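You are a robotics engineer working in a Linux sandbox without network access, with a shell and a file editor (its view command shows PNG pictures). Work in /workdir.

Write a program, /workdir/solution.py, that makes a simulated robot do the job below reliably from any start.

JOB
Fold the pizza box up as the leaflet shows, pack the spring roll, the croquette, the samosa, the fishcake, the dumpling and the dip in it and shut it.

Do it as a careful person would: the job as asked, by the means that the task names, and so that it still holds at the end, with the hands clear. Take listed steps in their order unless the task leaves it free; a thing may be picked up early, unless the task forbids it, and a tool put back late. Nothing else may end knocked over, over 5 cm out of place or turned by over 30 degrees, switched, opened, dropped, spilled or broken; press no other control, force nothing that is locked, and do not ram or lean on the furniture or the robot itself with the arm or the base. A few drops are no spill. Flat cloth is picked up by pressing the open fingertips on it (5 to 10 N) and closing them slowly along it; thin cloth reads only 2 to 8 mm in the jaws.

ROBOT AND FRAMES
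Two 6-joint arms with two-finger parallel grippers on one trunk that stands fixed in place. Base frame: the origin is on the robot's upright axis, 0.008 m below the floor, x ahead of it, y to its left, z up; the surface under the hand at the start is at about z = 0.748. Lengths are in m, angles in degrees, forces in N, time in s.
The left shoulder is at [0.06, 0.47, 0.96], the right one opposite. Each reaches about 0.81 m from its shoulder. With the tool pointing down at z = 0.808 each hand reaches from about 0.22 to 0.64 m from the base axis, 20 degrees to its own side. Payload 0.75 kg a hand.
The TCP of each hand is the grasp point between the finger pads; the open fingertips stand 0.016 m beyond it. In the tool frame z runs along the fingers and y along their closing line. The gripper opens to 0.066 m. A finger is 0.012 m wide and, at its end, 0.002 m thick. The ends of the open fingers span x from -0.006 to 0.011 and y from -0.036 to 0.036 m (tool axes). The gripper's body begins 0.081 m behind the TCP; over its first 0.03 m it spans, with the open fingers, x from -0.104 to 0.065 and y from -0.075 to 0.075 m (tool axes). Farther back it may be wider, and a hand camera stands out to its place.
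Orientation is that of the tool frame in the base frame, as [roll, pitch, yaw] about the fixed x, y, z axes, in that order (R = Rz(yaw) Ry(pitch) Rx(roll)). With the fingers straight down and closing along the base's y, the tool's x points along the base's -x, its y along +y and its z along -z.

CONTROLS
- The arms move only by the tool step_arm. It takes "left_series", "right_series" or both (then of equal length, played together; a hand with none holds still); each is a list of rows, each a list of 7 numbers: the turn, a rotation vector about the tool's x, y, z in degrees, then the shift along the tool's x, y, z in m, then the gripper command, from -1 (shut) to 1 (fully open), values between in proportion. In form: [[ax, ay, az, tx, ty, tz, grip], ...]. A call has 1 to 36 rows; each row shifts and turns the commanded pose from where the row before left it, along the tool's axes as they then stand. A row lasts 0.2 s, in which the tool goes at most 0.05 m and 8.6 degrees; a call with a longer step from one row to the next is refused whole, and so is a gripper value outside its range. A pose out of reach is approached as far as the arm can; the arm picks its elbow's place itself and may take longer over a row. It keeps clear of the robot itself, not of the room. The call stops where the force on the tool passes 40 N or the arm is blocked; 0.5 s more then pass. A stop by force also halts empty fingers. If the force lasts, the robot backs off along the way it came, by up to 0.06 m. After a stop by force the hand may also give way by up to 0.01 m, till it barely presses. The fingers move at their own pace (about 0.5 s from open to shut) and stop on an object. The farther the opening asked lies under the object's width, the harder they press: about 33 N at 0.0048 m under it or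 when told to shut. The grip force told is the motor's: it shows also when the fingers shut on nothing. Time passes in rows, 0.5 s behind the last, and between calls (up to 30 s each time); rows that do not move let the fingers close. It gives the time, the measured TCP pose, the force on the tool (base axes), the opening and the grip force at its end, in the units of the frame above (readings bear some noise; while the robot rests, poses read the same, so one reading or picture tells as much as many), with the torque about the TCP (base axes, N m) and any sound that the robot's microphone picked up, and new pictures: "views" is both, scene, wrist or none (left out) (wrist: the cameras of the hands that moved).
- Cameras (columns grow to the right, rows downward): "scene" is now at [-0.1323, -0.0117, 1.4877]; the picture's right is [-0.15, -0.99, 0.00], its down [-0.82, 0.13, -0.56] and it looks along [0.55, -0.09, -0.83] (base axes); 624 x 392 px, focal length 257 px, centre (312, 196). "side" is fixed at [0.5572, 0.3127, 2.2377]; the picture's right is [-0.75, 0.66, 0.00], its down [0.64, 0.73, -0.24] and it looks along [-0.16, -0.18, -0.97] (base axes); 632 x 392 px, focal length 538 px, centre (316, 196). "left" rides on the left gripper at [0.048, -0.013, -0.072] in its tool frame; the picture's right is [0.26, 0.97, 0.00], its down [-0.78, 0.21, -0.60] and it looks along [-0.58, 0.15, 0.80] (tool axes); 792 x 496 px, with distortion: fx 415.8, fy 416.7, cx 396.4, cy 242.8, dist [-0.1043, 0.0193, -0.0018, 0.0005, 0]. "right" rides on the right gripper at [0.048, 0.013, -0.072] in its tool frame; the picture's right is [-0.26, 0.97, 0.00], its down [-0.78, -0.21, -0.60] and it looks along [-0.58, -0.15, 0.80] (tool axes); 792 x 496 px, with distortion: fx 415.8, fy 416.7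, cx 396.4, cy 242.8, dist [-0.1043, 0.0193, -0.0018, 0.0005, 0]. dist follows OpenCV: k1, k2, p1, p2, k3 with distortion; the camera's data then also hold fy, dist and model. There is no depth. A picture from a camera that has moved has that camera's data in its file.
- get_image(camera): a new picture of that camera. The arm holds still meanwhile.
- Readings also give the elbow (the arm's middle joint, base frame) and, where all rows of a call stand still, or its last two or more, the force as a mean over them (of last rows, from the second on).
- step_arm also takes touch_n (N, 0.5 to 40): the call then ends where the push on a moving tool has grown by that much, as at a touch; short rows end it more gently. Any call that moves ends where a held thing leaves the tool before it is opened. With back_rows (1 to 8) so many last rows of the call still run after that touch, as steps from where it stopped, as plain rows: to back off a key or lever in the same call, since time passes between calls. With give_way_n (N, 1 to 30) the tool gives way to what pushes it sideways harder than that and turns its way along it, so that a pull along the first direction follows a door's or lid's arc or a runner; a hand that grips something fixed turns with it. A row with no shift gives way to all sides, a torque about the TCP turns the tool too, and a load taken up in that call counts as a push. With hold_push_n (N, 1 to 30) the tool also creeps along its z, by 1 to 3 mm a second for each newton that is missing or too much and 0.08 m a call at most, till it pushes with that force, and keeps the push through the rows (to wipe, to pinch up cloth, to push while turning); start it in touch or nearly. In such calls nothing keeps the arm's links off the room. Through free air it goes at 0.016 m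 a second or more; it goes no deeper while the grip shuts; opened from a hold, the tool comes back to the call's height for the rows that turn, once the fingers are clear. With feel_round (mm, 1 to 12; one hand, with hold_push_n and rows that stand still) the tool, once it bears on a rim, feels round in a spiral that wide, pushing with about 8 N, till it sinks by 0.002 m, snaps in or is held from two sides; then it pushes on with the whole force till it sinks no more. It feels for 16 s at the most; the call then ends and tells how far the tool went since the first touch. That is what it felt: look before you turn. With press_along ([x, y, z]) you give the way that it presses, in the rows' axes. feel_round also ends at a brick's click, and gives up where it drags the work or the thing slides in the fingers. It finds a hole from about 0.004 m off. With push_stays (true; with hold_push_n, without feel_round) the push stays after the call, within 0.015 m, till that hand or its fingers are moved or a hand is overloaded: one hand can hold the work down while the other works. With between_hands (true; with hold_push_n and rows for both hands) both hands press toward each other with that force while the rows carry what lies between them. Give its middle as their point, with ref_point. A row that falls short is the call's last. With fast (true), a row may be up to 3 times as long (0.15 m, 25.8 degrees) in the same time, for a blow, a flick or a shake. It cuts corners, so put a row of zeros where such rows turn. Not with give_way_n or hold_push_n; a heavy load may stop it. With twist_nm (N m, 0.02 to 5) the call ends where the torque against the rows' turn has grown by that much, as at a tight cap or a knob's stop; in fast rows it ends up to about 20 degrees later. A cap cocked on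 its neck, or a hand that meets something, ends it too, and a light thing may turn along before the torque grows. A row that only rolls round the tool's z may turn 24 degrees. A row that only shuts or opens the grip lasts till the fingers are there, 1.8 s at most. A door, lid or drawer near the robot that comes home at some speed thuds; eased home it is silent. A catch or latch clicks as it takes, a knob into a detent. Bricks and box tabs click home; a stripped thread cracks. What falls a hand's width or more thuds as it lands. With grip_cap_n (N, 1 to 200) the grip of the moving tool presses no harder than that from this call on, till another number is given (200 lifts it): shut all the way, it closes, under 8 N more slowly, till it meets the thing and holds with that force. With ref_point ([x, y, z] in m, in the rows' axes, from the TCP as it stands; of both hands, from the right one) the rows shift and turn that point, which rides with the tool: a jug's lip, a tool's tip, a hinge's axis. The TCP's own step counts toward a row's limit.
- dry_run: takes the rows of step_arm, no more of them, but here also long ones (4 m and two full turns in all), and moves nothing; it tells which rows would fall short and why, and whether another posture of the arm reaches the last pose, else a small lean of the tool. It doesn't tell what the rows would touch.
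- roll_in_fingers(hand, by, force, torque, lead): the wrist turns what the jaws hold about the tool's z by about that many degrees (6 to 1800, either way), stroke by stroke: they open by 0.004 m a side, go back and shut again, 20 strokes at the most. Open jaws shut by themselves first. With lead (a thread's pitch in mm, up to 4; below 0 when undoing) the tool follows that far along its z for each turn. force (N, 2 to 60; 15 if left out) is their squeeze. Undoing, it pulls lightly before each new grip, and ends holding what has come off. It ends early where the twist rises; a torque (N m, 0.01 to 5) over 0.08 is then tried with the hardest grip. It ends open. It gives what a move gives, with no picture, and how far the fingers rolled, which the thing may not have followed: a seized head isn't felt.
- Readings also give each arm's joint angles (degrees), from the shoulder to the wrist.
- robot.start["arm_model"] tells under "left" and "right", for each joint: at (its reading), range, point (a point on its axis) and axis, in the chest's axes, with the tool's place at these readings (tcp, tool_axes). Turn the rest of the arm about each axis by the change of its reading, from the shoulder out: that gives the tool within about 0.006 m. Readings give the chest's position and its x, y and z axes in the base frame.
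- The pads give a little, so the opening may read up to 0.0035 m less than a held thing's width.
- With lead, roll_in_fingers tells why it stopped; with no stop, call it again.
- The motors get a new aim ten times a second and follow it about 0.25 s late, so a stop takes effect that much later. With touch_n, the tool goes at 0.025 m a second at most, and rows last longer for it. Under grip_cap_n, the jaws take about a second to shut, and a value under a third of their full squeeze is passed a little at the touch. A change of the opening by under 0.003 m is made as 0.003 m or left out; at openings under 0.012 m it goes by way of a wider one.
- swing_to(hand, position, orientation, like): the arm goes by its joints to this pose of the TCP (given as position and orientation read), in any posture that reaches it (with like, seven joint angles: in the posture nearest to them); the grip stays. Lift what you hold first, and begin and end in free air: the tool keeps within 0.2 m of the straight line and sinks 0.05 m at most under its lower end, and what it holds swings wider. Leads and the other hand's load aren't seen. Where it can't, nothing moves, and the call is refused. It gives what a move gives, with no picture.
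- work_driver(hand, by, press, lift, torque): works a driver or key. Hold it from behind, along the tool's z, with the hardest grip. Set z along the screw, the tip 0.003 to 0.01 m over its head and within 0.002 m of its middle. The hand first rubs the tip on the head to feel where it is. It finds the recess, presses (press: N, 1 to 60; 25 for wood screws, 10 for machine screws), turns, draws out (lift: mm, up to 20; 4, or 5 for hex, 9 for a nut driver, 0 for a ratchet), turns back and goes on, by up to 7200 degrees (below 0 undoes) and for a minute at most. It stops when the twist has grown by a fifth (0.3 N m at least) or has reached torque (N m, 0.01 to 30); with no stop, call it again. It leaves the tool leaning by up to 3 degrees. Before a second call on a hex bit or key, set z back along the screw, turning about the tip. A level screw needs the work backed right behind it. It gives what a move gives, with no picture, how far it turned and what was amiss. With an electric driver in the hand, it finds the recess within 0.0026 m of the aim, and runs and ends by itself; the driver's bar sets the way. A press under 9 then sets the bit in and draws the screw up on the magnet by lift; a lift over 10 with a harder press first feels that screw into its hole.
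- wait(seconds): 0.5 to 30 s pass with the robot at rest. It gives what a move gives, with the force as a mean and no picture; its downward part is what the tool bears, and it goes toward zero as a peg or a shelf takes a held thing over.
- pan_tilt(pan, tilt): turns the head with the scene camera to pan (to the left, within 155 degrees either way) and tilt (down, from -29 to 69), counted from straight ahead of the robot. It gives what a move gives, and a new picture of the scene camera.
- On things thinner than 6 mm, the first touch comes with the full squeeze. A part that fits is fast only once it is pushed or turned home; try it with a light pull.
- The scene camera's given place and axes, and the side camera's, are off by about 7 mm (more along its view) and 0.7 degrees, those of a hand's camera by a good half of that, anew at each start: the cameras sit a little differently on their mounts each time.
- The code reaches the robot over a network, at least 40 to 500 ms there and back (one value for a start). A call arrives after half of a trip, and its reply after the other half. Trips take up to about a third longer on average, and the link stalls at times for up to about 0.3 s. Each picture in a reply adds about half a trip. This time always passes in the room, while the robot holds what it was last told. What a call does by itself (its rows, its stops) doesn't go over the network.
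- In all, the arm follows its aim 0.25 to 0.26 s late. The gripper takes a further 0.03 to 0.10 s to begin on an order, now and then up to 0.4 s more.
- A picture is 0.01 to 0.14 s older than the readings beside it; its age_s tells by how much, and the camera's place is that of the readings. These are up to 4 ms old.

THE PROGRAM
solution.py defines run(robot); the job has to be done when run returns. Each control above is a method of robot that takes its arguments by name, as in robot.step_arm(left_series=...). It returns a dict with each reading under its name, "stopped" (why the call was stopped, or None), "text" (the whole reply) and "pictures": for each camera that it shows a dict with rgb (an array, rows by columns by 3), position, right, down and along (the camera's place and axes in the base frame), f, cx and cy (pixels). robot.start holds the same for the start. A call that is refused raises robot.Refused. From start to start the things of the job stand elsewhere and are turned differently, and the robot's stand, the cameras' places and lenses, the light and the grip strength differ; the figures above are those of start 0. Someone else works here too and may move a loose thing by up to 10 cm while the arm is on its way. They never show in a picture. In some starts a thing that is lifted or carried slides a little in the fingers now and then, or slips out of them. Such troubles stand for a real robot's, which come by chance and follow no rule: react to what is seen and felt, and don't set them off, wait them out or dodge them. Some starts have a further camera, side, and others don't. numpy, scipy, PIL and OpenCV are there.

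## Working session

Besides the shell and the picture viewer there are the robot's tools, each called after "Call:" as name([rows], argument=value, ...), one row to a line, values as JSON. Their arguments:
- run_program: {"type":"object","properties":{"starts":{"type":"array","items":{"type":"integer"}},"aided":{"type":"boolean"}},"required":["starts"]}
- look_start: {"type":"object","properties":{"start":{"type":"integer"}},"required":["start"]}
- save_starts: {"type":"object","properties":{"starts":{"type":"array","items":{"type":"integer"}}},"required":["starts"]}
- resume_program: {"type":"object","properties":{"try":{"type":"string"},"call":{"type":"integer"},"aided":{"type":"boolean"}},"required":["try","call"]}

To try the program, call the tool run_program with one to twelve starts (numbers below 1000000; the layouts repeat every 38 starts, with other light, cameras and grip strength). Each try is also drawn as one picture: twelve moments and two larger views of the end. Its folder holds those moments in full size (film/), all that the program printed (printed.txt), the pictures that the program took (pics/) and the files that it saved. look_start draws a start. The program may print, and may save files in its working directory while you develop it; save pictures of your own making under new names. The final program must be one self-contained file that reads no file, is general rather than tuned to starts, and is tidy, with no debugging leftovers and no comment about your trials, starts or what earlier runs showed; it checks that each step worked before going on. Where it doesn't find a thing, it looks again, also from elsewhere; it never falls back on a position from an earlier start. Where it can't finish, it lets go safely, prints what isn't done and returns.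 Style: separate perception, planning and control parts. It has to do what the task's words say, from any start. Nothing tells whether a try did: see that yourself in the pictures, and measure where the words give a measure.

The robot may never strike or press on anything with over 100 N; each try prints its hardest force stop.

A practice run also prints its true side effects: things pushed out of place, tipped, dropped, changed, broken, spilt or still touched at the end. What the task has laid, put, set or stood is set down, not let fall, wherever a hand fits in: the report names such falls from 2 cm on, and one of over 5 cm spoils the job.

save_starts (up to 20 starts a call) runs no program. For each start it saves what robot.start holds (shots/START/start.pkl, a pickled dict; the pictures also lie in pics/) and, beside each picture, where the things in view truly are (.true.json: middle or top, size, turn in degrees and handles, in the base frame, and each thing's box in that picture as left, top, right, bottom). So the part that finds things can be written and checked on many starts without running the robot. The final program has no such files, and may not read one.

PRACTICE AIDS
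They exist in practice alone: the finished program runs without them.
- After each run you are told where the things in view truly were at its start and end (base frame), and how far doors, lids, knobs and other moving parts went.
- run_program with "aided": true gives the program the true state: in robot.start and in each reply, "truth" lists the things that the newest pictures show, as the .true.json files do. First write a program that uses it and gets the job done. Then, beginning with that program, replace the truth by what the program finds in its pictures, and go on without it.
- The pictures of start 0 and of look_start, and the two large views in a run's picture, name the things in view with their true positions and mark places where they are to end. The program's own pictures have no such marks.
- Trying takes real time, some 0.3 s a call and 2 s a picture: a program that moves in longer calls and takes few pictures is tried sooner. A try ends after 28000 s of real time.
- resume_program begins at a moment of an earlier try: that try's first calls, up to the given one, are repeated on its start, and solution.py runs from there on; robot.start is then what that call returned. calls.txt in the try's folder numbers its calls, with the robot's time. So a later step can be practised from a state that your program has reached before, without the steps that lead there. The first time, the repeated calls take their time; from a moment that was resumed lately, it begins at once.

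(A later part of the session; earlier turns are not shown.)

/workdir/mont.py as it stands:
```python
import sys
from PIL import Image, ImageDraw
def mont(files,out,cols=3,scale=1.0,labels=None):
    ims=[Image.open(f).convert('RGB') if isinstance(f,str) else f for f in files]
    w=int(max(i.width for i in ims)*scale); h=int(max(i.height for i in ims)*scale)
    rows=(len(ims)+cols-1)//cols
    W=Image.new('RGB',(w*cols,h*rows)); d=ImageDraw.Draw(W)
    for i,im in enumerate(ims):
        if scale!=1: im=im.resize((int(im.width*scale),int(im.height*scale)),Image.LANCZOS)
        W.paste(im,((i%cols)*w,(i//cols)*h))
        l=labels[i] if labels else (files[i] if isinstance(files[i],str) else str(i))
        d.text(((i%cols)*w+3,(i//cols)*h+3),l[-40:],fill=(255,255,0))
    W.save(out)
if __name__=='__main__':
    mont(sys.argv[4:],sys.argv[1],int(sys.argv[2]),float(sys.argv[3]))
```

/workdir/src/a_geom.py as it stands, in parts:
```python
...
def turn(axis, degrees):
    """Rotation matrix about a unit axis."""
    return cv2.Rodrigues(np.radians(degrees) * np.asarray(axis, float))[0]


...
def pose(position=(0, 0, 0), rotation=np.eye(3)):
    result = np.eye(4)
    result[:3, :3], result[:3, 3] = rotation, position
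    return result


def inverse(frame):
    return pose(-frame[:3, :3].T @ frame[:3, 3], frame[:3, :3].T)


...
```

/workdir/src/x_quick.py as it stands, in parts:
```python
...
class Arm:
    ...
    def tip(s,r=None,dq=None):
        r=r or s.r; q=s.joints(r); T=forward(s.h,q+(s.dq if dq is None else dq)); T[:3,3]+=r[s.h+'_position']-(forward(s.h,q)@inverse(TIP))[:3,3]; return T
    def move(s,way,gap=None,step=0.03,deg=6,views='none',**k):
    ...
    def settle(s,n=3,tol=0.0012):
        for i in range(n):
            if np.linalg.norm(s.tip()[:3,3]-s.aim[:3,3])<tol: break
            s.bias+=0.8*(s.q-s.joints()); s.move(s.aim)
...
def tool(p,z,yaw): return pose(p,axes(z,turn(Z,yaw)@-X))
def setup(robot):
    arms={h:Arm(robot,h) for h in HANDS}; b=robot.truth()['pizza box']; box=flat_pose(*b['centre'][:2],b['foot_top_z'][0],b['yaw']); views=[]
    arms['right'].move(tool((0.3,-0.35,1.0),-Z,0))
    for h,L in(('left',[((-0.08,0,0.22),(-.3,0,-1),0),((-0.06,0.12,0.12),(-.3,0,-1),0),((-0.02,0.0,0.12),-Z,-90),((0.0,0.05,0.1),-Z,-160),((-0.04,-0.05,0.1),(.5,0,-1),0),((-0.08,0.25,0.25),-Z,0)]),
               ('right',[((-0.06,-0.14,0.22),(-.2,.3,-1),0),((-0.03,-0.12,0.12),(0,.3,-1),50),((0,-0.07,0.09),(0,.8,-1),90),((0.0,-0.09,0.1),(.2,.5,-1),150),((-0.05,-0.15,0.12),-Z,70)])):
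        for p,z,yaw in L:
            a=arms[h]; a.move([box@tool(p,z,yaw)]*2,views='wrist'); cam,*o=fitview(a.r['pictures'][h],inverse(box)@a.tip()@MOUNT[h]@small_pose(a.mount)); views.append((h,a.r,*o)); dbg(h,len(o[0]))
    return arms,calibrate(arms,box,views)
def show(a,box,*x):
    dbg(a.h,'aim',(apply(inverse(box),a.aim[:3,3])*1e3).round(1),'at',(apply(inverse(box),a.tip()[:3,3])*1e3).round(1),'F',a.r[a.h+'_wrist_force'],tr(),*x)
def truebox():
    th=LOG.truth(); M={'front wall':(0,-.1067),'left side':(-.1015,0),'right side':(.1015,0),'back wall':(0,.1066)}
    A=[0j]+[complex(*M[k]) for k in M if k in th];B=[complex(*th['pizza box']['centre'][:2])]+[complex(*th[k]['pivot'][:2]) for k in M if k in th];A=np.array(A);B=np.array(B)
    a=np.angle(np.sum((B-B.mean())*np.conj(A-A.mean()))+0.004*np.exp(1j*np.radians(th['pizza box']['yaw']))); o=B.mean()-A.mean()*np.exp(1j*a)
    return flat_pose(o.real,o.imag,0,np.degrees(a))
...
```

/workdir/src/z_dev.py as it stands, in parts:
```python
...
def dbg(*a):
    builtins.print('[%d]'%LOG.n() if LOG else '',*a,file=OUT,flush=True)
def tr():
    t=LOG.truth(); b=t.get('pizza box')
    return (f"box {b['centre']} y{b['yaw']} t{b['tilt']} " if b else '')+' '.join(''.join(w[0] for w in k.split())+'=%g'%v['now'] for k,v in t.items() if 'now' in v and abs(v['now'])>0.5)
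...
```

```bash
cd /workdir; ls; ls src dev runs; cat mk.sh; cat src/a_geom.py
```

```text
__pycache__
dev
mk.sh
mont.py
pics
runs
shots
solution.py
src
start0
summ.py
dev:
avg.png
base0.py
cal.pkl
camlib.py
e1.py
e2.py
e3.py
e4.py
e5.py
e6.py
e7.py
fit0.py
fit1.py
fit2.py
fric.py
geo.py
tips.py
tips2.py

runs:
003_start0
004_start21
004_start3
004_start8
005_start8
006_start8
007_start8
008_start8
009_start8

src:
a_geom.py
x_quick.py
z_dev.py
#!/bin/bash
# mk.sh experiment.py [checkpoint.pkl]
cd /workdir
(cat src/a_geom.py src/x_quick.py src/z_dev.py $1; if [ -n "$2" ]; then echo "RESUME='/workdir/$2'"; else echo "RESUME=None"; fi) > solution.py
python3 -m py_compile solution.py
import cv2
import numpy as np
from scipy.ndimage import map_coordinates
from scipy.optimize import least_squares
from scipy.spatial.transform import Rotation

# ---------------------------------------------------------------------------
# Geometry
# ---------------------------------------------------------------------------

X, Y, Z = np.eye(3)
HANDS = ("left", "right")


def unit(v):
    v = np.asarray(v, float)
    return v / np.maximum(np.linalg.norm(v, axis=-1, keepdims=True), 1e-12)


def turn(axis, degrees):
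    """Rotation matrix about a unit axis."""
    return cv2.Rodrigues(np.radians(degrees) * np.asarray(axis, float))[0]


def turn_vector(rotation):
    """Rotation vector of a matrix, in degrees."""
    return Rotation.from_matrix(rotation).as_rotvec(degrees=True)


def pose(position=(0, 0, 0), rotation=np.eye(3)):
    result = np.eye(4)
    result[:3, :3], result[:3, 3] = rotation, position
    return result


def inverse(frame):
    return pose(-frame[:3, :3].T @ frame[:3, 3], frame[:3, :3].T)


def apply(frame, points):
    return np.asarray(points, float) @ frame[:3, :3].T + frame[:3, 3]


def small_pose(v):
    """Pose from a rotation vector (radians) and a shift."""
    return pose(v[3:6], cv2.Rodrigues(np.array(v[:3], float))[0])


def flat_pose(x, y, z, yaw):
    return pose((x, y, z), turn(Z, yaw))


def yaw_of(frame):
    return np.degrees(np.arctan2(frame[1, 0], frame[0, 0]))


def axes(z, x):
    """Rotation with the given z axis whose x axis lies nearest to the given one."""
    z = unit(z)
    x = unit(x - z * np.dot(x, z))
    return np.column_stack([x, np.cross(z, x), z])


def blend(a, b, share):
    rotation = turn_vector(a[:3, :3].T @ b[:3, :3])
    return pose(a[:3, 3] + share * (b[:3, 3] - a[:3, 3]), a[:3, :3] @ turn(rotation, share))


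def between(a, b, shift, degrees):
    """Poses after a up to b, no farther apart than the given shift and turn."""
    count = max(np.linalg.norm(b[:3, 3] - a[:3, 3]) / shift,
                np.linalg.norm(turn_vector(a[:3, :3].T @ b[:3, :3])) / degrees, 1)
    count = int(np.ceil(count))
    return [blend(a, b, (i + 1) / count) for i in range(count)]


# ---------------------------------------------------------------------------
# Arm model
# ---------------------------------------------------------------------------

SHOULDER = {"left": np.array([0.06, 0.47, 0.96]), "right": np.array([0.06, -0.47, 0.96])}
JOINT_SIGN = {"left": np.array([-1, 1, 1, -1, 1, -1]), "right": np.ones(6)}
JOINT_RANGE = np.array([[-175, 175], [-104, 70], [2, 178], [-175, 175], [-105, 126], [-175, 175]])
UPPER_ARM, FOREARM, WRIST_TO_TCP = np.array([0.0595, 0, 0.3]), 0.3, 0.1997
FULL_GAP = 0.066
TIP = pose((0.0027, 0, 0.016))  # middle of the fingertips in the tool frame


def arm_chain(side, q):
    """Elbow, wrist and fingertip pose at joint angles q (degrees)."""
    waist = turn(Z, q[0])
    elbow = SHOULDER[side] + waist @ turn(Y, q[1]) @ UPPER_ARM
    forearm = waist @ turn(Y, q[1] + q[2])
    wrist = elbow + FOREARM * forearm[:, 2]
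    tool = forearm @ turn(Z, q[3]) @ turn(Y, q[4]) @ turn(Z, q[5])
    return elbow, wrist, pose(wrist + WRIST_TO_TCP * tool[:, 2], tool) @ TIP


def forward(side, q):
    return arm_chain(side, q)[2]


def joints_for(side, tip):
    """Elbow-up joint angles for a fingertip pose, or None if it is out of reach."""
    wrist = apply(tip, -TIP[:3, 3] - WRIST_TO_TCP * Z) - SHOULDER[side]
    upper, crook = np.linalg.norm(UPPER_ARM), np.arctan2(UPPER_ARM[0], UPPER_ARM[2])
    cosine = (wrist @ wrist - upper ** 2 - FOREARM ** 2) / (2 * upper * FOREARM)
    if abs(cosine) > 1:
        return None
    bend = np.arccos(cosine)
    lean = np.arctan2(np.hypot(*wrist[:2]), wrist[2])
    lean -= np.arctan2(FOREARM * np.sin(bend), upper + FOREARM * cosine)
    q = np.degrees([np.arctan2(wrist[1], wrist[0]), lean - crook, bend + crook])
    m = (turn(Z, q[0]) @ turn(Y, q[1] + q[2])).T @ tip[:3, :3]
    hand = [np.arctan2(m[1, 2], m[0, 2]), np.arccos(np.clip(m[2, 2], -1, 1)), np.arctan2(m[2, 1], -m[2, 0])]
    return np.r_[q, np.degrees(hand)]
```

```bash
cd /workdir; cat src/x_quick.py; cat src/z_dev.py; cat dev/e7.py; cat runs/009_start8/out.txt | head -80
```

```text
HALF=[(0,-0.2127),(0.038,-0.2127),(0.041,-0.2155),(0.072,-0.2155),(0.075,-0.2127),(0.0965,-0.2127),(0.0985,-0.165),(0.1055,-0.162),(0.142,-0.162),(0.1515,-0.142),(0.1515,-0.1032),(0.1529,-0.1032),(0.1529,0.1032),(0.1515,0.1032),(0.1515,0.141),(0.142,0.1605),(0.1055,0.1605),(0.104,0.1645),(0.113,0.1695),(0.122,0.178),(0.132,0.193),(0.141,0.21),(0.141,0.337),(0.098,0.353),(0.098,0.36),(0.093,0.36),(0.083,0.403),(0,0.403)]
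MOUNT={s:inverse(TIP)@pose((0.0484,-0.0127*k,-0.0725),axes((-0.5767,0.1527*k,0.8026),np.array((0.2559*k,0.9667,0)))) for s,k in zip(HANDS,(1,-1))}
def proj(c,cam,P):
    Q=(P-cam[:3,3])@cam[:3,:3]; z=np.maximum(Q[...,2],1e-4); x=Q[...,0]/z;y=Q[...,1]/z
    if 'dist' in c:
        k1,k2,p1,p2,k3=c['dist']; r2=np.minimum(x*x+y*y,9); g=1+k1*r2+k2*r2*r2
        x,y=x*g+2*p1*x*y+p2*(r2+2*x*x),y*g+p1*(r2+2*y*y)+2*p2*x*y
    return np.stack([c['f']*x+c['cx'],c.get('fy',c['f'])*y+c['cy']],-1)
def samples():
    H=np.array(HALF); poly=np.vstack([H,H[-2:0:-1]*[-1,1]]);P=[];N=[]
    for a,b in zip(poly,np.roll(poly,-1,0)):
        L=np.linalg.norm(b-a); d=(b-a)/L
        if L>0.012:
            for s in np.arange(0.004,L-0.003,0.005): P.append([*(a+d*s),0.003]); N.append([d[1],-d[0],0])
    return np.array(P),np.array(N)
def normals(c,cam,P,T,N):
    uv=proj(c,cam,P); n=unit((proj(c,cam,P+1e-4*T)-uv)[:,::-1]*[1,-1]); return uv,n*np.sign(np.sum(n*(proj(c,cam,P+1e-3*N)-uv),1))[:,None]
def fitview(c,cam):
    P,N=samples(); f=cv2.GaussianBlur(c['rgb'].astype(np.float32),(0,0),1.0)+4; ch,lum=np.log(f[...,0]/f[...,2]),f.mean(2)
    dark=cv2.dilate((lum<0.45*np.percentile(lum,70)).astype(np.uint8),np.ones((3,3))); dark=cv2.dilate(cv2.morphologyEx(dark,cv2.MORPH_OPEN,np.ones((11,11))),np.ones((7,7)))
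    for rg in (50,40,25,12,6,4):
        uv,n=normals(c,cam,P,np.cross(Z,N),N); s=np.arange(-rg-2,rg+2.1,0.5); G=uv[:,None]+n[:,None]*s[None,:,None]
        v=map_coordinates(ch,[G[...,1],G[...,0]],order=1); bad=map_coordinates(dark,[G[...,1],G[...,0]],order=0,cval=1)>0
        g=v[:,:-8]-v[:,8:]; g[bad[:,:-8]|bad[:,8:]]=0; k=g.argmax(1); ok=(g.max(1)>0.12)&(k>0)&(k<g.shape[1]-1)&(apply(inverse(cam),P)[:,2]>0.03)
        w=np.maximum(g-0.7*g.max(1)[:,None],0)*(abs(np.arange(g.shape[1])-k[:,None])<7); tgt=uv+n*((w*s[4:-4]).sum(1)/(w.sum(1)+1e-9))[:,None]
        def res(x): return np.r_[np.sum((proj(c,cam@small_pose(x),P[ok])-tgt[ok])*n[ok],1),x[:3]/0.06*rg/8,x[3:]/0.01*rg/8]
        x=least_squares(res,np.zeros(6),loss='cauchy',f_scale=rg/5,x_scale=0.01).x; k=np.where(ok)[0][abs(res(x)[:-6])<2]; cam=cam@small_pose(x)
    return cam,P[k],tgt[k],n[k]
def fitfingers(c,h,gap):
    x0,x1,t,a,b,cc,d=-0.0022,0.0075,0.0024,0.275,0.06,0.294,0.166; E=[]
    for s in(1,-1):
        S=np.array([1,s,1]); o=np.array([-0.0027,gap/2,0])
        for p,q,n in(([x0+.001,0,0],[x1-.001,0,0],6),([x0-a*.002,b*.002,-.002],[x0-a*.03,b*.03,-.03],8),([x1+cc*.002,t+d*.002,-.002],[x1+cc*.025,t+d*.025,-.025],8)):
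            P=np.linspace((o+p)*S,(o+q)*S,n); E.append(np.c_[P,np.tile(unit(P[-1]-P[0]),(n,1)),unit(P-(o+[0.002,0.002,-0.015])*S)])
    E=np.vstack(E); lum=cv2.GaussianBlur(c['rgb'].astype(np.float32).mean(2),(0,0),0.8); x=np.zeros(6)
    for rg in(35,20,8,4,3):
        uv,n=normals(c,MOUNT[h]@small_pose(x),E[:,:3],E[:,3:6],E[:,6:]); s=np.arange(-rg-2,rg+2.1,0.5); G=uv[:,None]+n[:,None]*s[None,:,None]; v=map_coordinates(lum,[G[...,1],G[...,0]],order=1)
        g=v[:,8:]-v[:,:-8]; k=(g/(v[:,:-8]+10)).argmax(1); g=g*(abs(np.arange(g.shape[1])-k[:,None])<7); w=np.maximum(g-0.7*g.max(1)[:,None],0); tgt=uv+n*((w*s[4:-4]).sum(1)/(w.sum(1)+1e-9))[:,None]
        x=least_squares(lambda x:np.r_[np.sum((proj(c,MOUNT[h]@small_pose(x),E[:,:3])-tgt)*n,1),x[:3]/.003,x[3:]/.004],x,loss='soft_l1',f_scale=rg/6,x_scale=0.01).x
    return x,E[:,:3],tgt,n
class Arm:
    def __init__(s,robot,h):
        s.robot=robot;s.h=h;s.dq=np.zeros(6);s.gap=FULL_GAP;s.r=robot.start;s.bias=np.zeros(6);s.dir=np.zeros(6)
        s.cmd=pose(s.r[h+'_position'],Rotation.from_euler('xyz',s.r[h+'_orientation'],degrees=True).as_matrix()); s.aim=s.tip(); s.q=joints_for(h,s.aim)
        s.fing=fitfingers(s.r['pictures'][h],h,0.066); s.mount=s.fing[0]
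    def joints(s,r=None): return np.delete((r or s.r)[s.h+'_joint angles'],2)*JOINT_SIGN[s.h]
    def tip(s,r=None,dq=None):
        r=r or s.r; q=s.joints(r); T=forward(s.h,q+(s.dq if dq is None else dq)); T[:3,3]+=r[s.h+'_position']-(forward(s.h,q)@inverse(TIP))[:3,3]; return T
    def move(s,way,gap=None,step=0.03,deg=6,views='none',**k):
        if gap is not None: s.gap=gap
        rows=[]; g=float(2*s.gap/FULL_GAP-1)
        for W in (way if isinstance(way,list) else [way]):
            for T in between(s.aim,W,step,deg):
                q=joints_for(s.h,T); assert q is not None,('reach',s.h,T); q=q-s.dq
                s.dir=np.clip(s.dir+(q-s.q)/0.4,-1,1); s.q=q
                e,w,t=arm_chain(s.h,q); S=SHOULDER[s.h]; rad=lambda p:(p-S)@turn(Z,q[0])[:,0]; gr=9.81*(0.886*rad(e)+0.91*rad(w)+0.3*rad(t[:3,3]))
                C=forward(s.h,q+s.bias+s.dir*[0.15,0.6,0.35,0.3,0.15,0.2]+[0,1.31-0.23*gr,0,0.5,0,-0.25])@inverse(TIP)
                for D in between(s.cmd,C,0.049,8.5):
                    d=inverse(s.cmd)@D; rows.append([*map(float,turn_vector(d[:3,:3])),*map(float,d[:3,3]),g]); s.cmd=D
            s.aim=W
        for i in range(0,len(rows),36): s.r=s.robot.step_arm(**{s.h+'_series':rows[i:i+36]},views=views if i+36>=len(rows) else 'none',**k)
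        return s.r
    def settle(s,n=3,tol=0.0012):
        for i in range(n):
            if np.linalg.norm(s.tip()[:3,3]-s.aim[:3,3])<tol: break
            s.bias+=0.8*(s.q-s.joints()); s.move(s.aim)
def calibrate(arms,box,views):
    def B(x): return box@flat_pose(*x[:3],x[3])
    def res(x):
        out=[]
        for h,r,P,tgt,n in views:
            y=x[4+12*HANDS.index(h):][:12]; out.append(np.sum((proj(r['pictures'][h],inverse(B(x))@arms[h].tip(r,y[:6])@MOUNT[h]@small_pose(y[6:]),P)-tgt)*n,1)/6)
        for h in HANDS:
            y=x[4+12*HANDS.index(h):][:12]; _,P,tgt,n=arms[h].fing
            out+=[np.sum((proj(views[0][1]['pictures']['left'],MOUNT[h]@small_pose(y[6:]),P)-tgt)*n,1)/3,y/[.8,.6,.8,2.5,2.5,2.5,.005,.005,.005,.004,.004,.004]]
        return np.concatenate(out)
    x=least_squares(res,np.zeros(28),x_scale='jac').x; dbg('cal',x[:4],x[4:16],x[16:],res(x).std()*6)
    for h in HANDS: y=x[4+12*HANDS.index(h):][:12]; a=arms[h]; a.dq=y[:6]; a.mount=y[6:]; a.aim=forward(h,a.q+a.dq)
    return B(x)
def tool(p,z,yaw): return pose(p,axes(z,turn(Z,yaw)@-X))
def setup(robot):
    arms={h:Arm(robot,h) for h in HANDS}; b=robot.truth()['pizza box']; box=flat_pose(*b['centre'][:2],b['foot_top_z'][0],b['yaw']); views=[]
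    arms['right'].move(tool((0.3,-0.35,1.0),-Z,0))
    for h,L in(('left',[((-0.08,0,0.22),(-.3,0,-1),0),((-0.06,0.12,0.12),(-.3,0,-1),0),((-0.02,0.0,0.12),-Z,-90),((0.0,0.05,0.1),-Z,-160),((-0.04,-0.05,0.1),(.5,0,-1),0),((-0.08,0.25,0.25),-Z,0)]),
               ('right',[((-0.06,-0.14,0.22),(-.2,.3,-1),0),((-0.03,-0.12,0.12),(0,.3,-1),50),((0,-0.07,0.09),(0,.8,-1),90),((0.0,-0.09,0.1),(.2,.5,-1),150),((-0.05,-0.15,0.12),-Z,70)])):
        for p,z,yaw in L:
            a=arms[h]; a.move([box@tool(p,z,yaw)]*2,views='wrist'); cam,*o=fitview(a.r['pictures'][h],inverse(box)@a.tip()@MOUNT[h]@small_pose(a.mount)); views.append((h,a.r,*o)); dbg(h,len(o[0]))
    return arms,calibrate(arms,box,views)
def show(a,box,*x):
    dbg(a.h,'aim',(apply(inverse(box),a.aim[:3,3])*1e3).round(1),'at',(apply(inverse(box),a.tip()[:3,3])*1e3).round(1),'F',a.r[a.h+'_wrist_force'],tr(),*x)
def truebox():
    th=LOG.truth(); M={'front wall':(0,-.1067),'left side':(-.1015,0),'right side':(.1015,0),'back wall':(0,.1066)}
    A=[0j]+[complex(*M[k]) for k in M if k in th];B=[complex(*th['pizza box']['centre'][:2])]+[complex(*th[k]['pivot'][:2]) for k in M if k in th];A=np.array(A);B=np.array(B)
    a=np.angle(np.sum((B-B.mean())*np.conj(A-A.mean()))+0.004*np.exp(1j*np.radians(th['pizza box']['yaw']))); o=B.mean()-A.mean()*np.exp(1j*a)
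    return flat_pose(o.real,o.imag,0,np.degrees(a))
def brief(a,box,*x):
    dbg(a.h[0],(apply(inverse(box),a.aim[:3,3])*1e3).round().astype(int),((a.tip()[:3,3]-a.aim[:3,3])@box[:3,:3]*1e3).round().astype(int),np.round(a.r[a.h+'_wrist_force']).astype(int),tr().split(' t',1)[-1],*x)

# ---- development harness ----
import pickle, builtins, time, traceback, base64, zlib
np.set_printoptions(precision=4, suppress=True, linewidth=200)
class Log:
    def __init__(s,robot):
        s.robot=robot; s.log=[]; s.start=robot.start; s.Refused=robot.Refused; s.add('start',{},robot.start)
    def add(s,n,k,r):
        s.log.append((n,k,{a:(b if a!='pictures' else {c:{x:y for x,y in p.items() if x!='rgb'} for c,p in b.items()}) for a,b in r.items()}))
        for c,p in r.get('pictures',{}).items(): cv2.imwrite('c%04d_%s.jpg'%(s.n(),c),p['rgb'][...,::-1],[cv2.IMWRITE_JPEG_QUALITY,97,cv2.IMWRITE_JPEG_SAMPLING_FACTOR,cv2.IMWRITE_JPEG_SAMPLING_FACTOR_444])
        if r.get('stopped'): dbg('STOPPED',r['stopped'])
        for a in r:
            if a not in s.start and not any(w in a for w in('joints allow','mean force','taken','would fall')): dbg('NOTE',a,r[a])
    def n(s): return len(s.log)-1+CALL0
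    def truth(s): return {t['name'].replace('pizza box ',''):t for t in s.log[-1][2].get('truth',[])}
    def __getattr__(s,n):
        def f(**k):
            r=getattr(s.robot,n)(**k); s.add(n,k,r); return r
        return f
    def __reduce__(s): return (_thelog,())
def _thelog(): return LOG
OUT=None
def dbg(*a):
    builtins.print('[%d]'%LOG.n() if LOG else '',*a,file=OUT,flush=True)
def tr():
    t=LOG.truth(); b=t.get('pizza box')
    return (f"box {b['centre']} y{b['yaw']} t{b['tilt']} " if b else '')+' '.join(''.join(w[0] for w in k.split())+'=%g'%v['now'] for k,v in t.items() if 'now' in v and abs(v['now'])>0.5)
class _P(pickle.Pickler):
    def persistent_id(s,o):
        if o is LOG: return 'LOG'
        if isinstance(o,type) and globals().get(o.__name__) is o and o.__module__==Log.__module__: return o.__name__
class _U(pickle.Unpickler):
    def persistent_load(s,i): return globals()[i]
def dump(name,state):
    with open(name,'wb') as f: _P(f).dump(state)
def checkpoint(name,state):
    dump('ck_%s.pkl'%name,(LOG.n(),state)); dbg('CHECKPOINT',name,tr())
LOG=None; CALL0=0
def run(robot):
    global LOG,OUT,CALL0
    OUT=open('out.txt','w'); LOG=Log(robot); state=None
    if RESUME: CALL0,state=_U(open(RESUME,'rb')).load()
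    try: main(LOG,state)
    except Exception: dbg(traceback.format_exc()); builtins.print(traceback.format_exc()[-400:])
    finally: pickle.dump(LOG.log,open('log.pkl','wb'))
def main(robot,state):
    arms,box=state or setup(robot); L,R=arms['left'],arms['right']
    box=pose((0,0,0.002))@box; off=box@inverse(truebox())
    R.move(tool((0.3,-0.15,0.9),(0,0.3,-1),70))
    for s,cap,lean in((-1,5,0),(1,8,20)):
        box=off@truebox()
        def P(z,b,g):
            Rm=turn(Y,-s*b)@turn(X,-lean)@tool(Z,-Z,-90)[:3,:3]; u=turn(Y,-s*b)@(s*X)
            return box@pose(np.array([s*0.0925,0.05,z])+u*g/2,Rm)
        gap=lambda:L.r['left_finger_gap']
        B=lambda *x:brief(L,box,'gap',gap(),L.r['left_finger_force'],*x)
        L.move(P(0.08,-2,0.066),gap=0.066); L.move(P(0.015,-2,0.066)); L.settle(); show(L,box)
        for z in (0.004,-0.002,-0.008): L.move(P(z,-2,0.066),step=0.005); B()
        L.move(L.aim,views='both')
        L.move(L.aim,gap=0,grip_cap_n=cap); B()
        L.move(L.aim,views='both'); B()
        for b in (3,10,20,30,40): L.move(P(-0.008,b,gap()),deg=2,views='both' if b in(20,40) else 'none'); B(b)
        L.move(P(-0.008,40,0.066),gap=0.066,views='both'); B()
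        for i in range(2): robot.wait(seconds=10); dbg(tr())
        L.move(P(0.08,40,0.066)); show(L,box)
[18] left aim [-125.5   50.    13.8] at [-127.2   50.6   12.2] F [-0.5, 0.4, 1.0] box [0.416, 0.12, 0.745] y-4.0 t0 
[19] l [-125   50    3] [-1 -1  0] [ 1 -1  2] 0  gap 0.066 0.0
[20] l [-125   50   -3] [ 0 -1  4] [-3  3 14] 0  gap 0.0655 0.0
[21] l [-125   50   -9] [ 2 -2 10] [-5  4 24] 0  gap 0.0653 0.1
[23] l [-125   50   -9] [ 3 -2 10] [-5  4 23] 0  gap 0.0622 6.4
[24] l [-125   50   -9] [ 3 -2 10] [-6  4 22] 0  gap 0.0622 5.9
[25] l [-124   50   -6] [ 9 -3 10] [-1  4 15] 0  gap 0.0413 0.6 3
[26] l [-113   50   -4] [ 4 -3  8] [-2  4 12] 0  gap 0.0168 0.1 10
[27] l [-100   50   -5] [-4 -4  7] [-8  4 11] 0  gap 0.0 12.7 20
[28] l [-92  50  -8] [-6 -6 10] [-9  5 14] 0  gap 0.0 12.5 30
[29] l [-92  50  -8] [-5 -6 11] [-9  3 11] 0  gap 0.0 11.9 40
[30] l [-118   50   13] [ 7 -2 11] [ 8 -4  4] 0  gap 0.0655 0.1
[31] box [0.43, 0.126, 0.745] y1.0 t0 
[32] box [0.429, 0.126, 0.745] y1.0 t0 
[33] left aim [-117.8   50.   101.2] at [-116.1   52.1  100.9] F [-0.4, 0.5, -3.8] box [0.428, 0.127, 0.745] y1.0 t0 
[37] left aim [125.5  50.   13.8] at [125.8  49.5  13.9] F [2.6, -0.9, 1.6] box [0.428, 0.127, 0.745] y1.0 t0 
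[38] l [125  50   3] [0 0 1] [0 1 2] 0  gap 0.066 0.1
[39] l [125  50  -3] [ 1 -1  5] [-1  2  5] 0  gap 0.066 0.0
[40] l [125  50  -9] [ 1 -1 10] [-8  6 11] 0  gap 0.066 0.1
[42] l [125  50  -9] [ 2 -3 11] [-7  4 11] 0  gap 0.0554 5.4
[43] l [125  50  -9] [ 2 -3 11] [-6  4 11] 0  gap 0.0554 5.7
[44] l [120  50  -7] [ 2 -4 10] [4 0 5] 0 rs=1 gap 0.0324 0.7 3
[45] l [108  50  -5] [ 3 -4  8] [ 8 -2  2] 0 rs=1 gap 0.0 22.4 10
[46] l [92 50 -8] [ 7 -3 11] [ 7 -2  3] 0 rs=1 gap 0.0 22.1 20
[47] l [92 50 -8] [ 6 -3 11] [ 5 -1  2] 0 rs=1 gap 0.0 22.2 30
[48] NOTE left hand out of reach, approached as far as the arm can row 1 (row 1: the arm can't take that pose from this posture; short by 0.003 m and 2.0 degrees)
[48] l [92 50 -8] [ 6 -3 11] [ 4 -1  0] 0 rs=1 gap 0.0 22.2 40
[49] l [118  50  13] [  8 -11  15] [-5  2  2] 0 rs=1 gap 0.0655 0.1
[50] box [0.416, 0.123, 0.745] y-2.0 t0 rs=1
[51] box [0.416, 0.123, 0.745] y-2.0 t0 rs=1
[52] left aim [117.8  50.  101.2] at [127.2  45.9  89.8] F [-1.0, 0.0, -3.3] box [0.416, 0.123, 0.745] y-2.0 t0 rs=1
```

```bash
cd /workdir; ls runs/009_start8 runs/009_start8/film; python3 mont.py /tmp/m.png 2 1 runs/009_start8/c0022_left.jpg runs/009_start8/c0024_left.jpg runs/009_start8/c0041_left.jpg runs/009_start8/c0043_left.jpg; cat shots/8/pics/000_scene.true.json | head -c 7000
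```

```text
runs/009_start8:
c0000_right.jpg
c0022_left.jpg
c0022_scene.jpg
c0024_left.jpg
c0024_scene.jpg
c0027_left.jpg
c0027_scene.jpg
c0029_left.jpg
c0029_scene.jpg
c0030_left.jpg
c0030_scene.jpg
c0041_left.jpg
c0041_scene.jpg
c0043_left.jpg
c0043_scene.jpg
c0046_left.jpg
c0046_scene.jpg
c0048_left.jpg
c0048_scene.jpg
c0049_left.jpg
c0049_scene.jpg
calls.txt
film
film.png
log.pkl
out.txt
pics
printed.txt
solution.py

runs/009_start8/film:
00_35s.png
01_46s.png
02_58s.png
03_59s.png
04_68s.png
05_79s.png
06_95s.png
07_107s.png
08_114s.png
09_116s.png
10_128s.png
11_140s.png
{"time_s": 0.0, "things": [{"name": "pizza box", "centre": [0.416, 0.12, 0.745], "size": [0.203, 0.213, 0.003], "yaw": -4.0, "tilt": 0, "foot_top_z": [0.743, 0.746], "box": [280, 179, 356, 238]}, {"name": "spring roll", "centre": [0.392, -0.221, 0.765], "size": [0.085, 0.027, 0.024], "yaw": -85.0, "tilt": 0, "foot_top_z": [0.753, 0.777], "box": [315, 119, 325, 137]}, {"name": "pizza box inside", "top": [0.416, 0.122, 0.746], "size": [0.176, 0.176], "yaw": -4.0}, {"name": "croquette", "centre": [0.461, -0.26, 0.766], "size": [0.056, 0.029, 0.026], "yaw": -94.0, "tilt": 0, "foot_top_z": [0.753, 0.779], "box": [296, 115, 304, 128]}, {"name": "samosa", "centre": [0.474, -0.174, 0.763], "size": [0.052, 0.051, 0.02], "yaw": -79.0, "tilt": 0, "foot_top_z": [0.753, 0.774], "box": [290, 132, 304, 143]}, {"name": "fishcake", "centre": [0.541, -0.264, 0.762], "size": [0.048, 0.047, 0.018], "yaw": -89.0, "tilt": 0, "foot_top_z": [0.753, 0.771], "box": [271, 117, 284, 128]}, {"name": "dumpling", "centre": [0.554, -0.179, 0.766], "size": [0.044, 0.044, 0.026], "yaw": -97.0, "tilt": 0, "foot_top_z": [0.753, 0.779], "box": [267, 132, 280, 143]}, {"name": "dip", "centre": [0.625, -0.218, 0.769], "size": [0.044, 0.044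, 0.031], "yaw": -74.0, "tilt": 0, "foot_top_z": [0.753, 0.784], "box": [246, 122, 259, 136]}, {"name": "pizza box left front ear", "centre": [0.28, -0.002, 0.745], "handles": [[0.288, -0.026, 0.745]], "moves": "turns", "axis": [-1.0, 0.08, 0.0], "pivot": [0.281, 0.027, 0.745], "now": -0.0, "shut_open": [90.0, 0.0], "box": [352, 168, 368, 182]}, {"name": "pizza box left side", "centre": [0.289, 0.13, 0.745], "moves": "turns", "axis": [0.08, 1.0, 0.0], "pivot": [0.315, 0.128, 0.745], "now": 0.0, "shut_open": [90.0, 0.0], "box": [352, 182, 374, 238]}, {"name": "pizza box front wall", "centre": [0.406, -0.012, 0.745], "moves": "turns", "axis": [-1.0, 0.08, 0.0], "pivot": [0.408, 0.014, 0.745], "now": -0.0, "shut_open": [90.0, 0.0], "box": [286, 168, 352, 181]}, {"name": "chopping board", "centre": [0.51, -0.219, 0.748], "size": [0.19, 0.31, 0.01], "yaw": -89.0, "tilt": 0, "foot_top_z": [0.743, 0.753], "box": [240, 114, 333, 153]}, {"name": "pizza box wall top", "centre": [0.404, -0.04, 0.745], "moves": "turns", "axis": [-1.0, 0.08, 0.0], "pivot": [0.404, -0.037, 0.745], "now": -0.0, "shut_open": [90.0, 0.0], "box": [289, 167, 350, 169]}, {"name": "pizza box inner wall", "centre": [0.402, -0.069, 0.745], "handles": [[0.401, -0.086, 0.745]], "moves": "turns", "axis": [-1.0, 0.08, 0.0], "pivot": [0.404, -0.044, 0.745], "now": 0.0, "shut_open": [90.0, 0.0], "box": [289, 156, 350, 168]}, {"name": "pizza box left back ear", "centre": [0.3, 0.261, 0.745], "handles": [[0.312, 0.282, 0.745]], "moves": "turns", "axis": [1.0, -0.08, 0.0], "pivot": [0.297, 0.233, 0.745], "now": 0.0, "shut_open": [90.0, 0.0], "box": [356, 237, 375, 257]}, {"name": "pizza box right front ear", "centre": [0.533, -0.022, 0.745], "handles": [[0.527, -0.044, 0.745]], "moves": "turns", "axis": [-1.0, 0.08, 0.0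], "pivot": [0.536, 0.008, 0.745], "now": -0.0, "shut_open": [90.0, 0.0], "box": [271, 166, 287, 180]}]}
```

View /tmp/m.png

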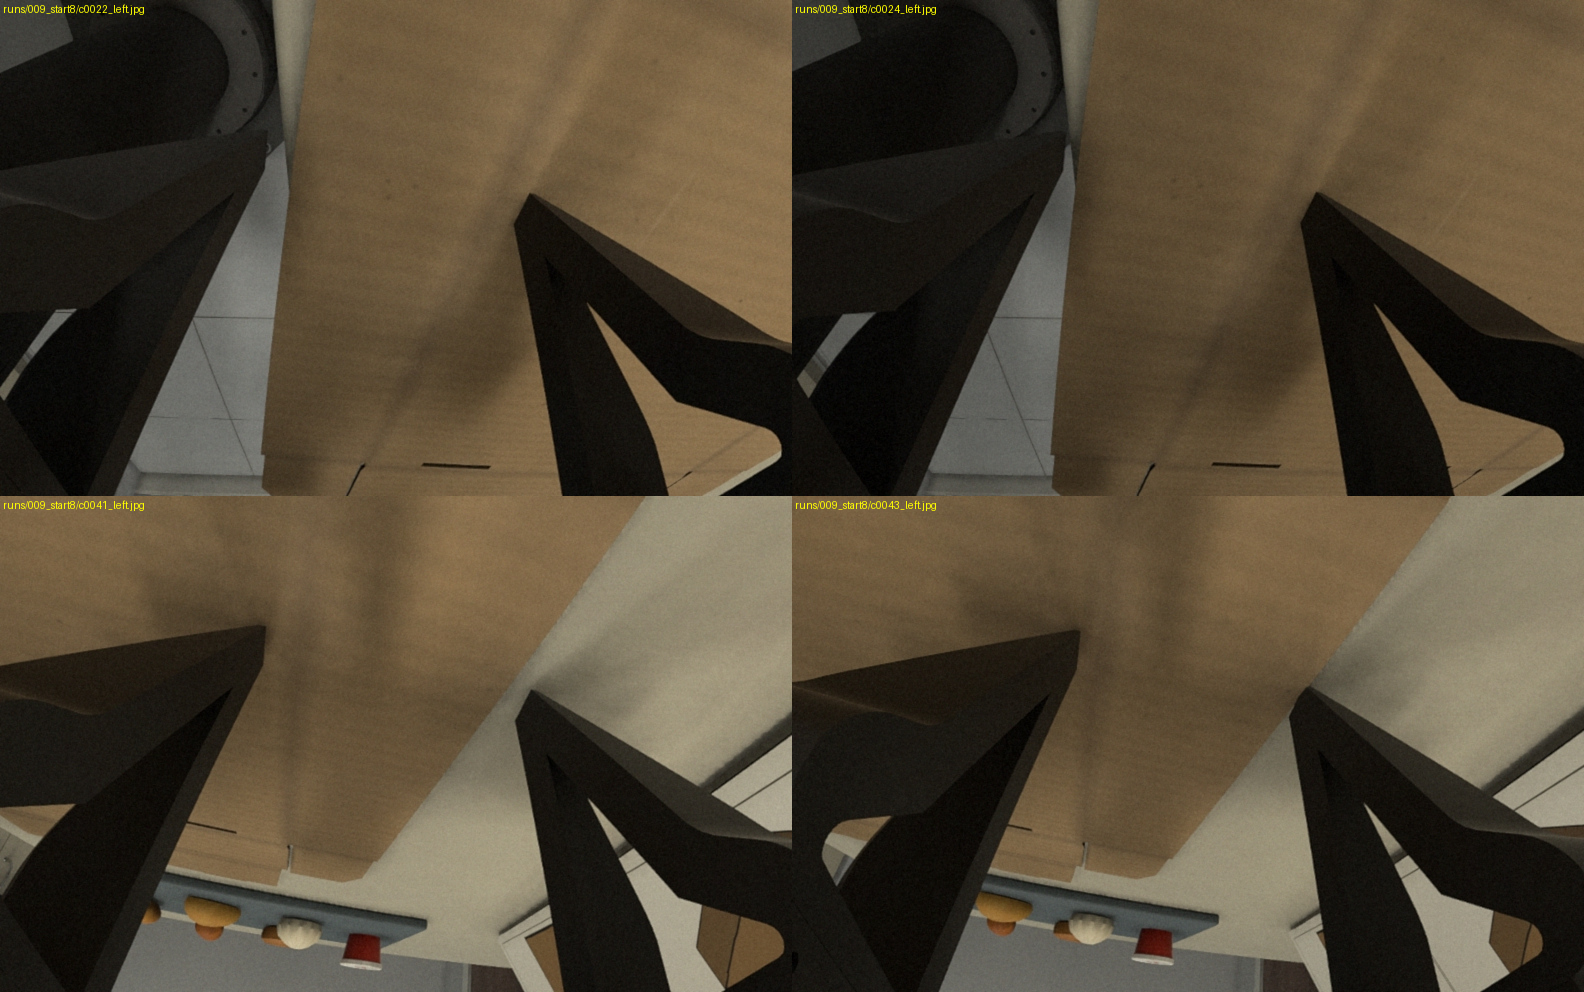

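View /workdir/start0/pics/000_side.png

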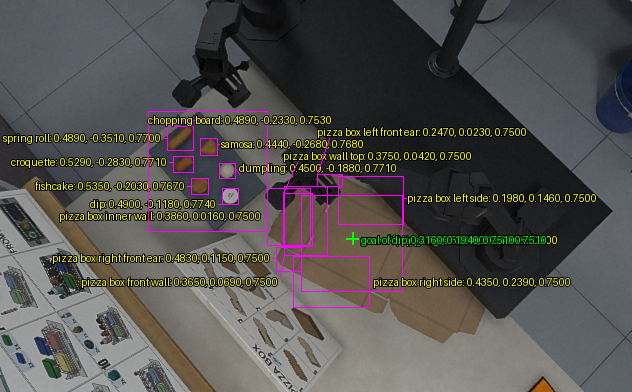

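```bash
cd /workdir; cat > dev/e8.py <<'EOF'
def main(robot,state):
    arms,box=state or setup(robot); L,R=arms['left'],arms['right']
    box=pose((0,0,0.002))@box; off=box@inverse(truebox())
    R.move(tool((0.3,-0.15,0.9),(0,0.3,-1),70))
    for a,hp,u,w,cap,yaw in((L,(0.0,0.36),Y,0.043,10,0),(L,(0.0965,0.28),X,0.0445,15,-90),(R,(0,-0.1644),-Y,0.0483,6,0)):
        robot.get_image(camera='scene'); box=off@truebox(); ax=np.cross(u,Z); h=a.h; d=0.012
        def P(z,b,g):
            Rm=turn(ax,b)@tool(Z,-Z,yaw)[:3,:3]
            return box@pose(np.array([*hp,z])-u*d+turn(ax,b)@u*g/2,Rm)
        gap=lambda:a.r[h+'_finger_gap']
        def B(*x):
            T=inverse(box)@a.tip(); y=T[:3,1]*np.sign(T[:3,1]@u); g=gap(); i=T[:3,3]-y*g/2-[*hp,0]; o=i+y*g
            dbg(*x,'roll %.1f in %.1f %.1f out %.1f %.1f gap %.1f f %.1f'%(np.degrees(np.arcsin(y[2])),i@u*1e3,i[2]*1e3,o@u*1e3,o[2]*1e3,g*1e3,a.r[h+'_finger_force']),np.round(a.r[h+'_wrist_force']).astype(int),'M %.2f'%(np.array(a.r[h+'_moment'])@ax),tr().split(' t',1)[-1])
        a.move(P(0.08,-3,0.066),gap=0.066); a.move(P(0.015,-3,0.066)); a.settle(); B()
        for z in (0.003,-0.002,-0.008): a.move(P(z,-3,0.066),step=0.005,views='wrist' if z<-0.005 else 'none'); B()
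        a.move(P(-0.008,-3,w+d),gap=w+d,grip_cap_n=cap,views='wrist'); B('near')
        a.move(P(-0.008,-3,w+d-0.004),gap=w+d-0.004,views='wrist'); B('sq')
        for b in (-2,-1,0,2,4,7,10,15,20,30): a.move(P(-0.008,b,w+d-0.004),deg=1,views='wrist' if b in(2,10,30) else 'none'); B(b)
        a.move(P(-0.008,30,0.066),gap=0.066,views='wrist'); B('open')
        robot.wait(seconds=10); dbg(tr())
        a.move(P(0.08,30,0.066)); a.move(P(0.1,0,0.066)); show(a,box)
EOF
./mk.sh dev/e8.py runs/006_start8/ck_cal.pkl
```

```text
(no output)
```

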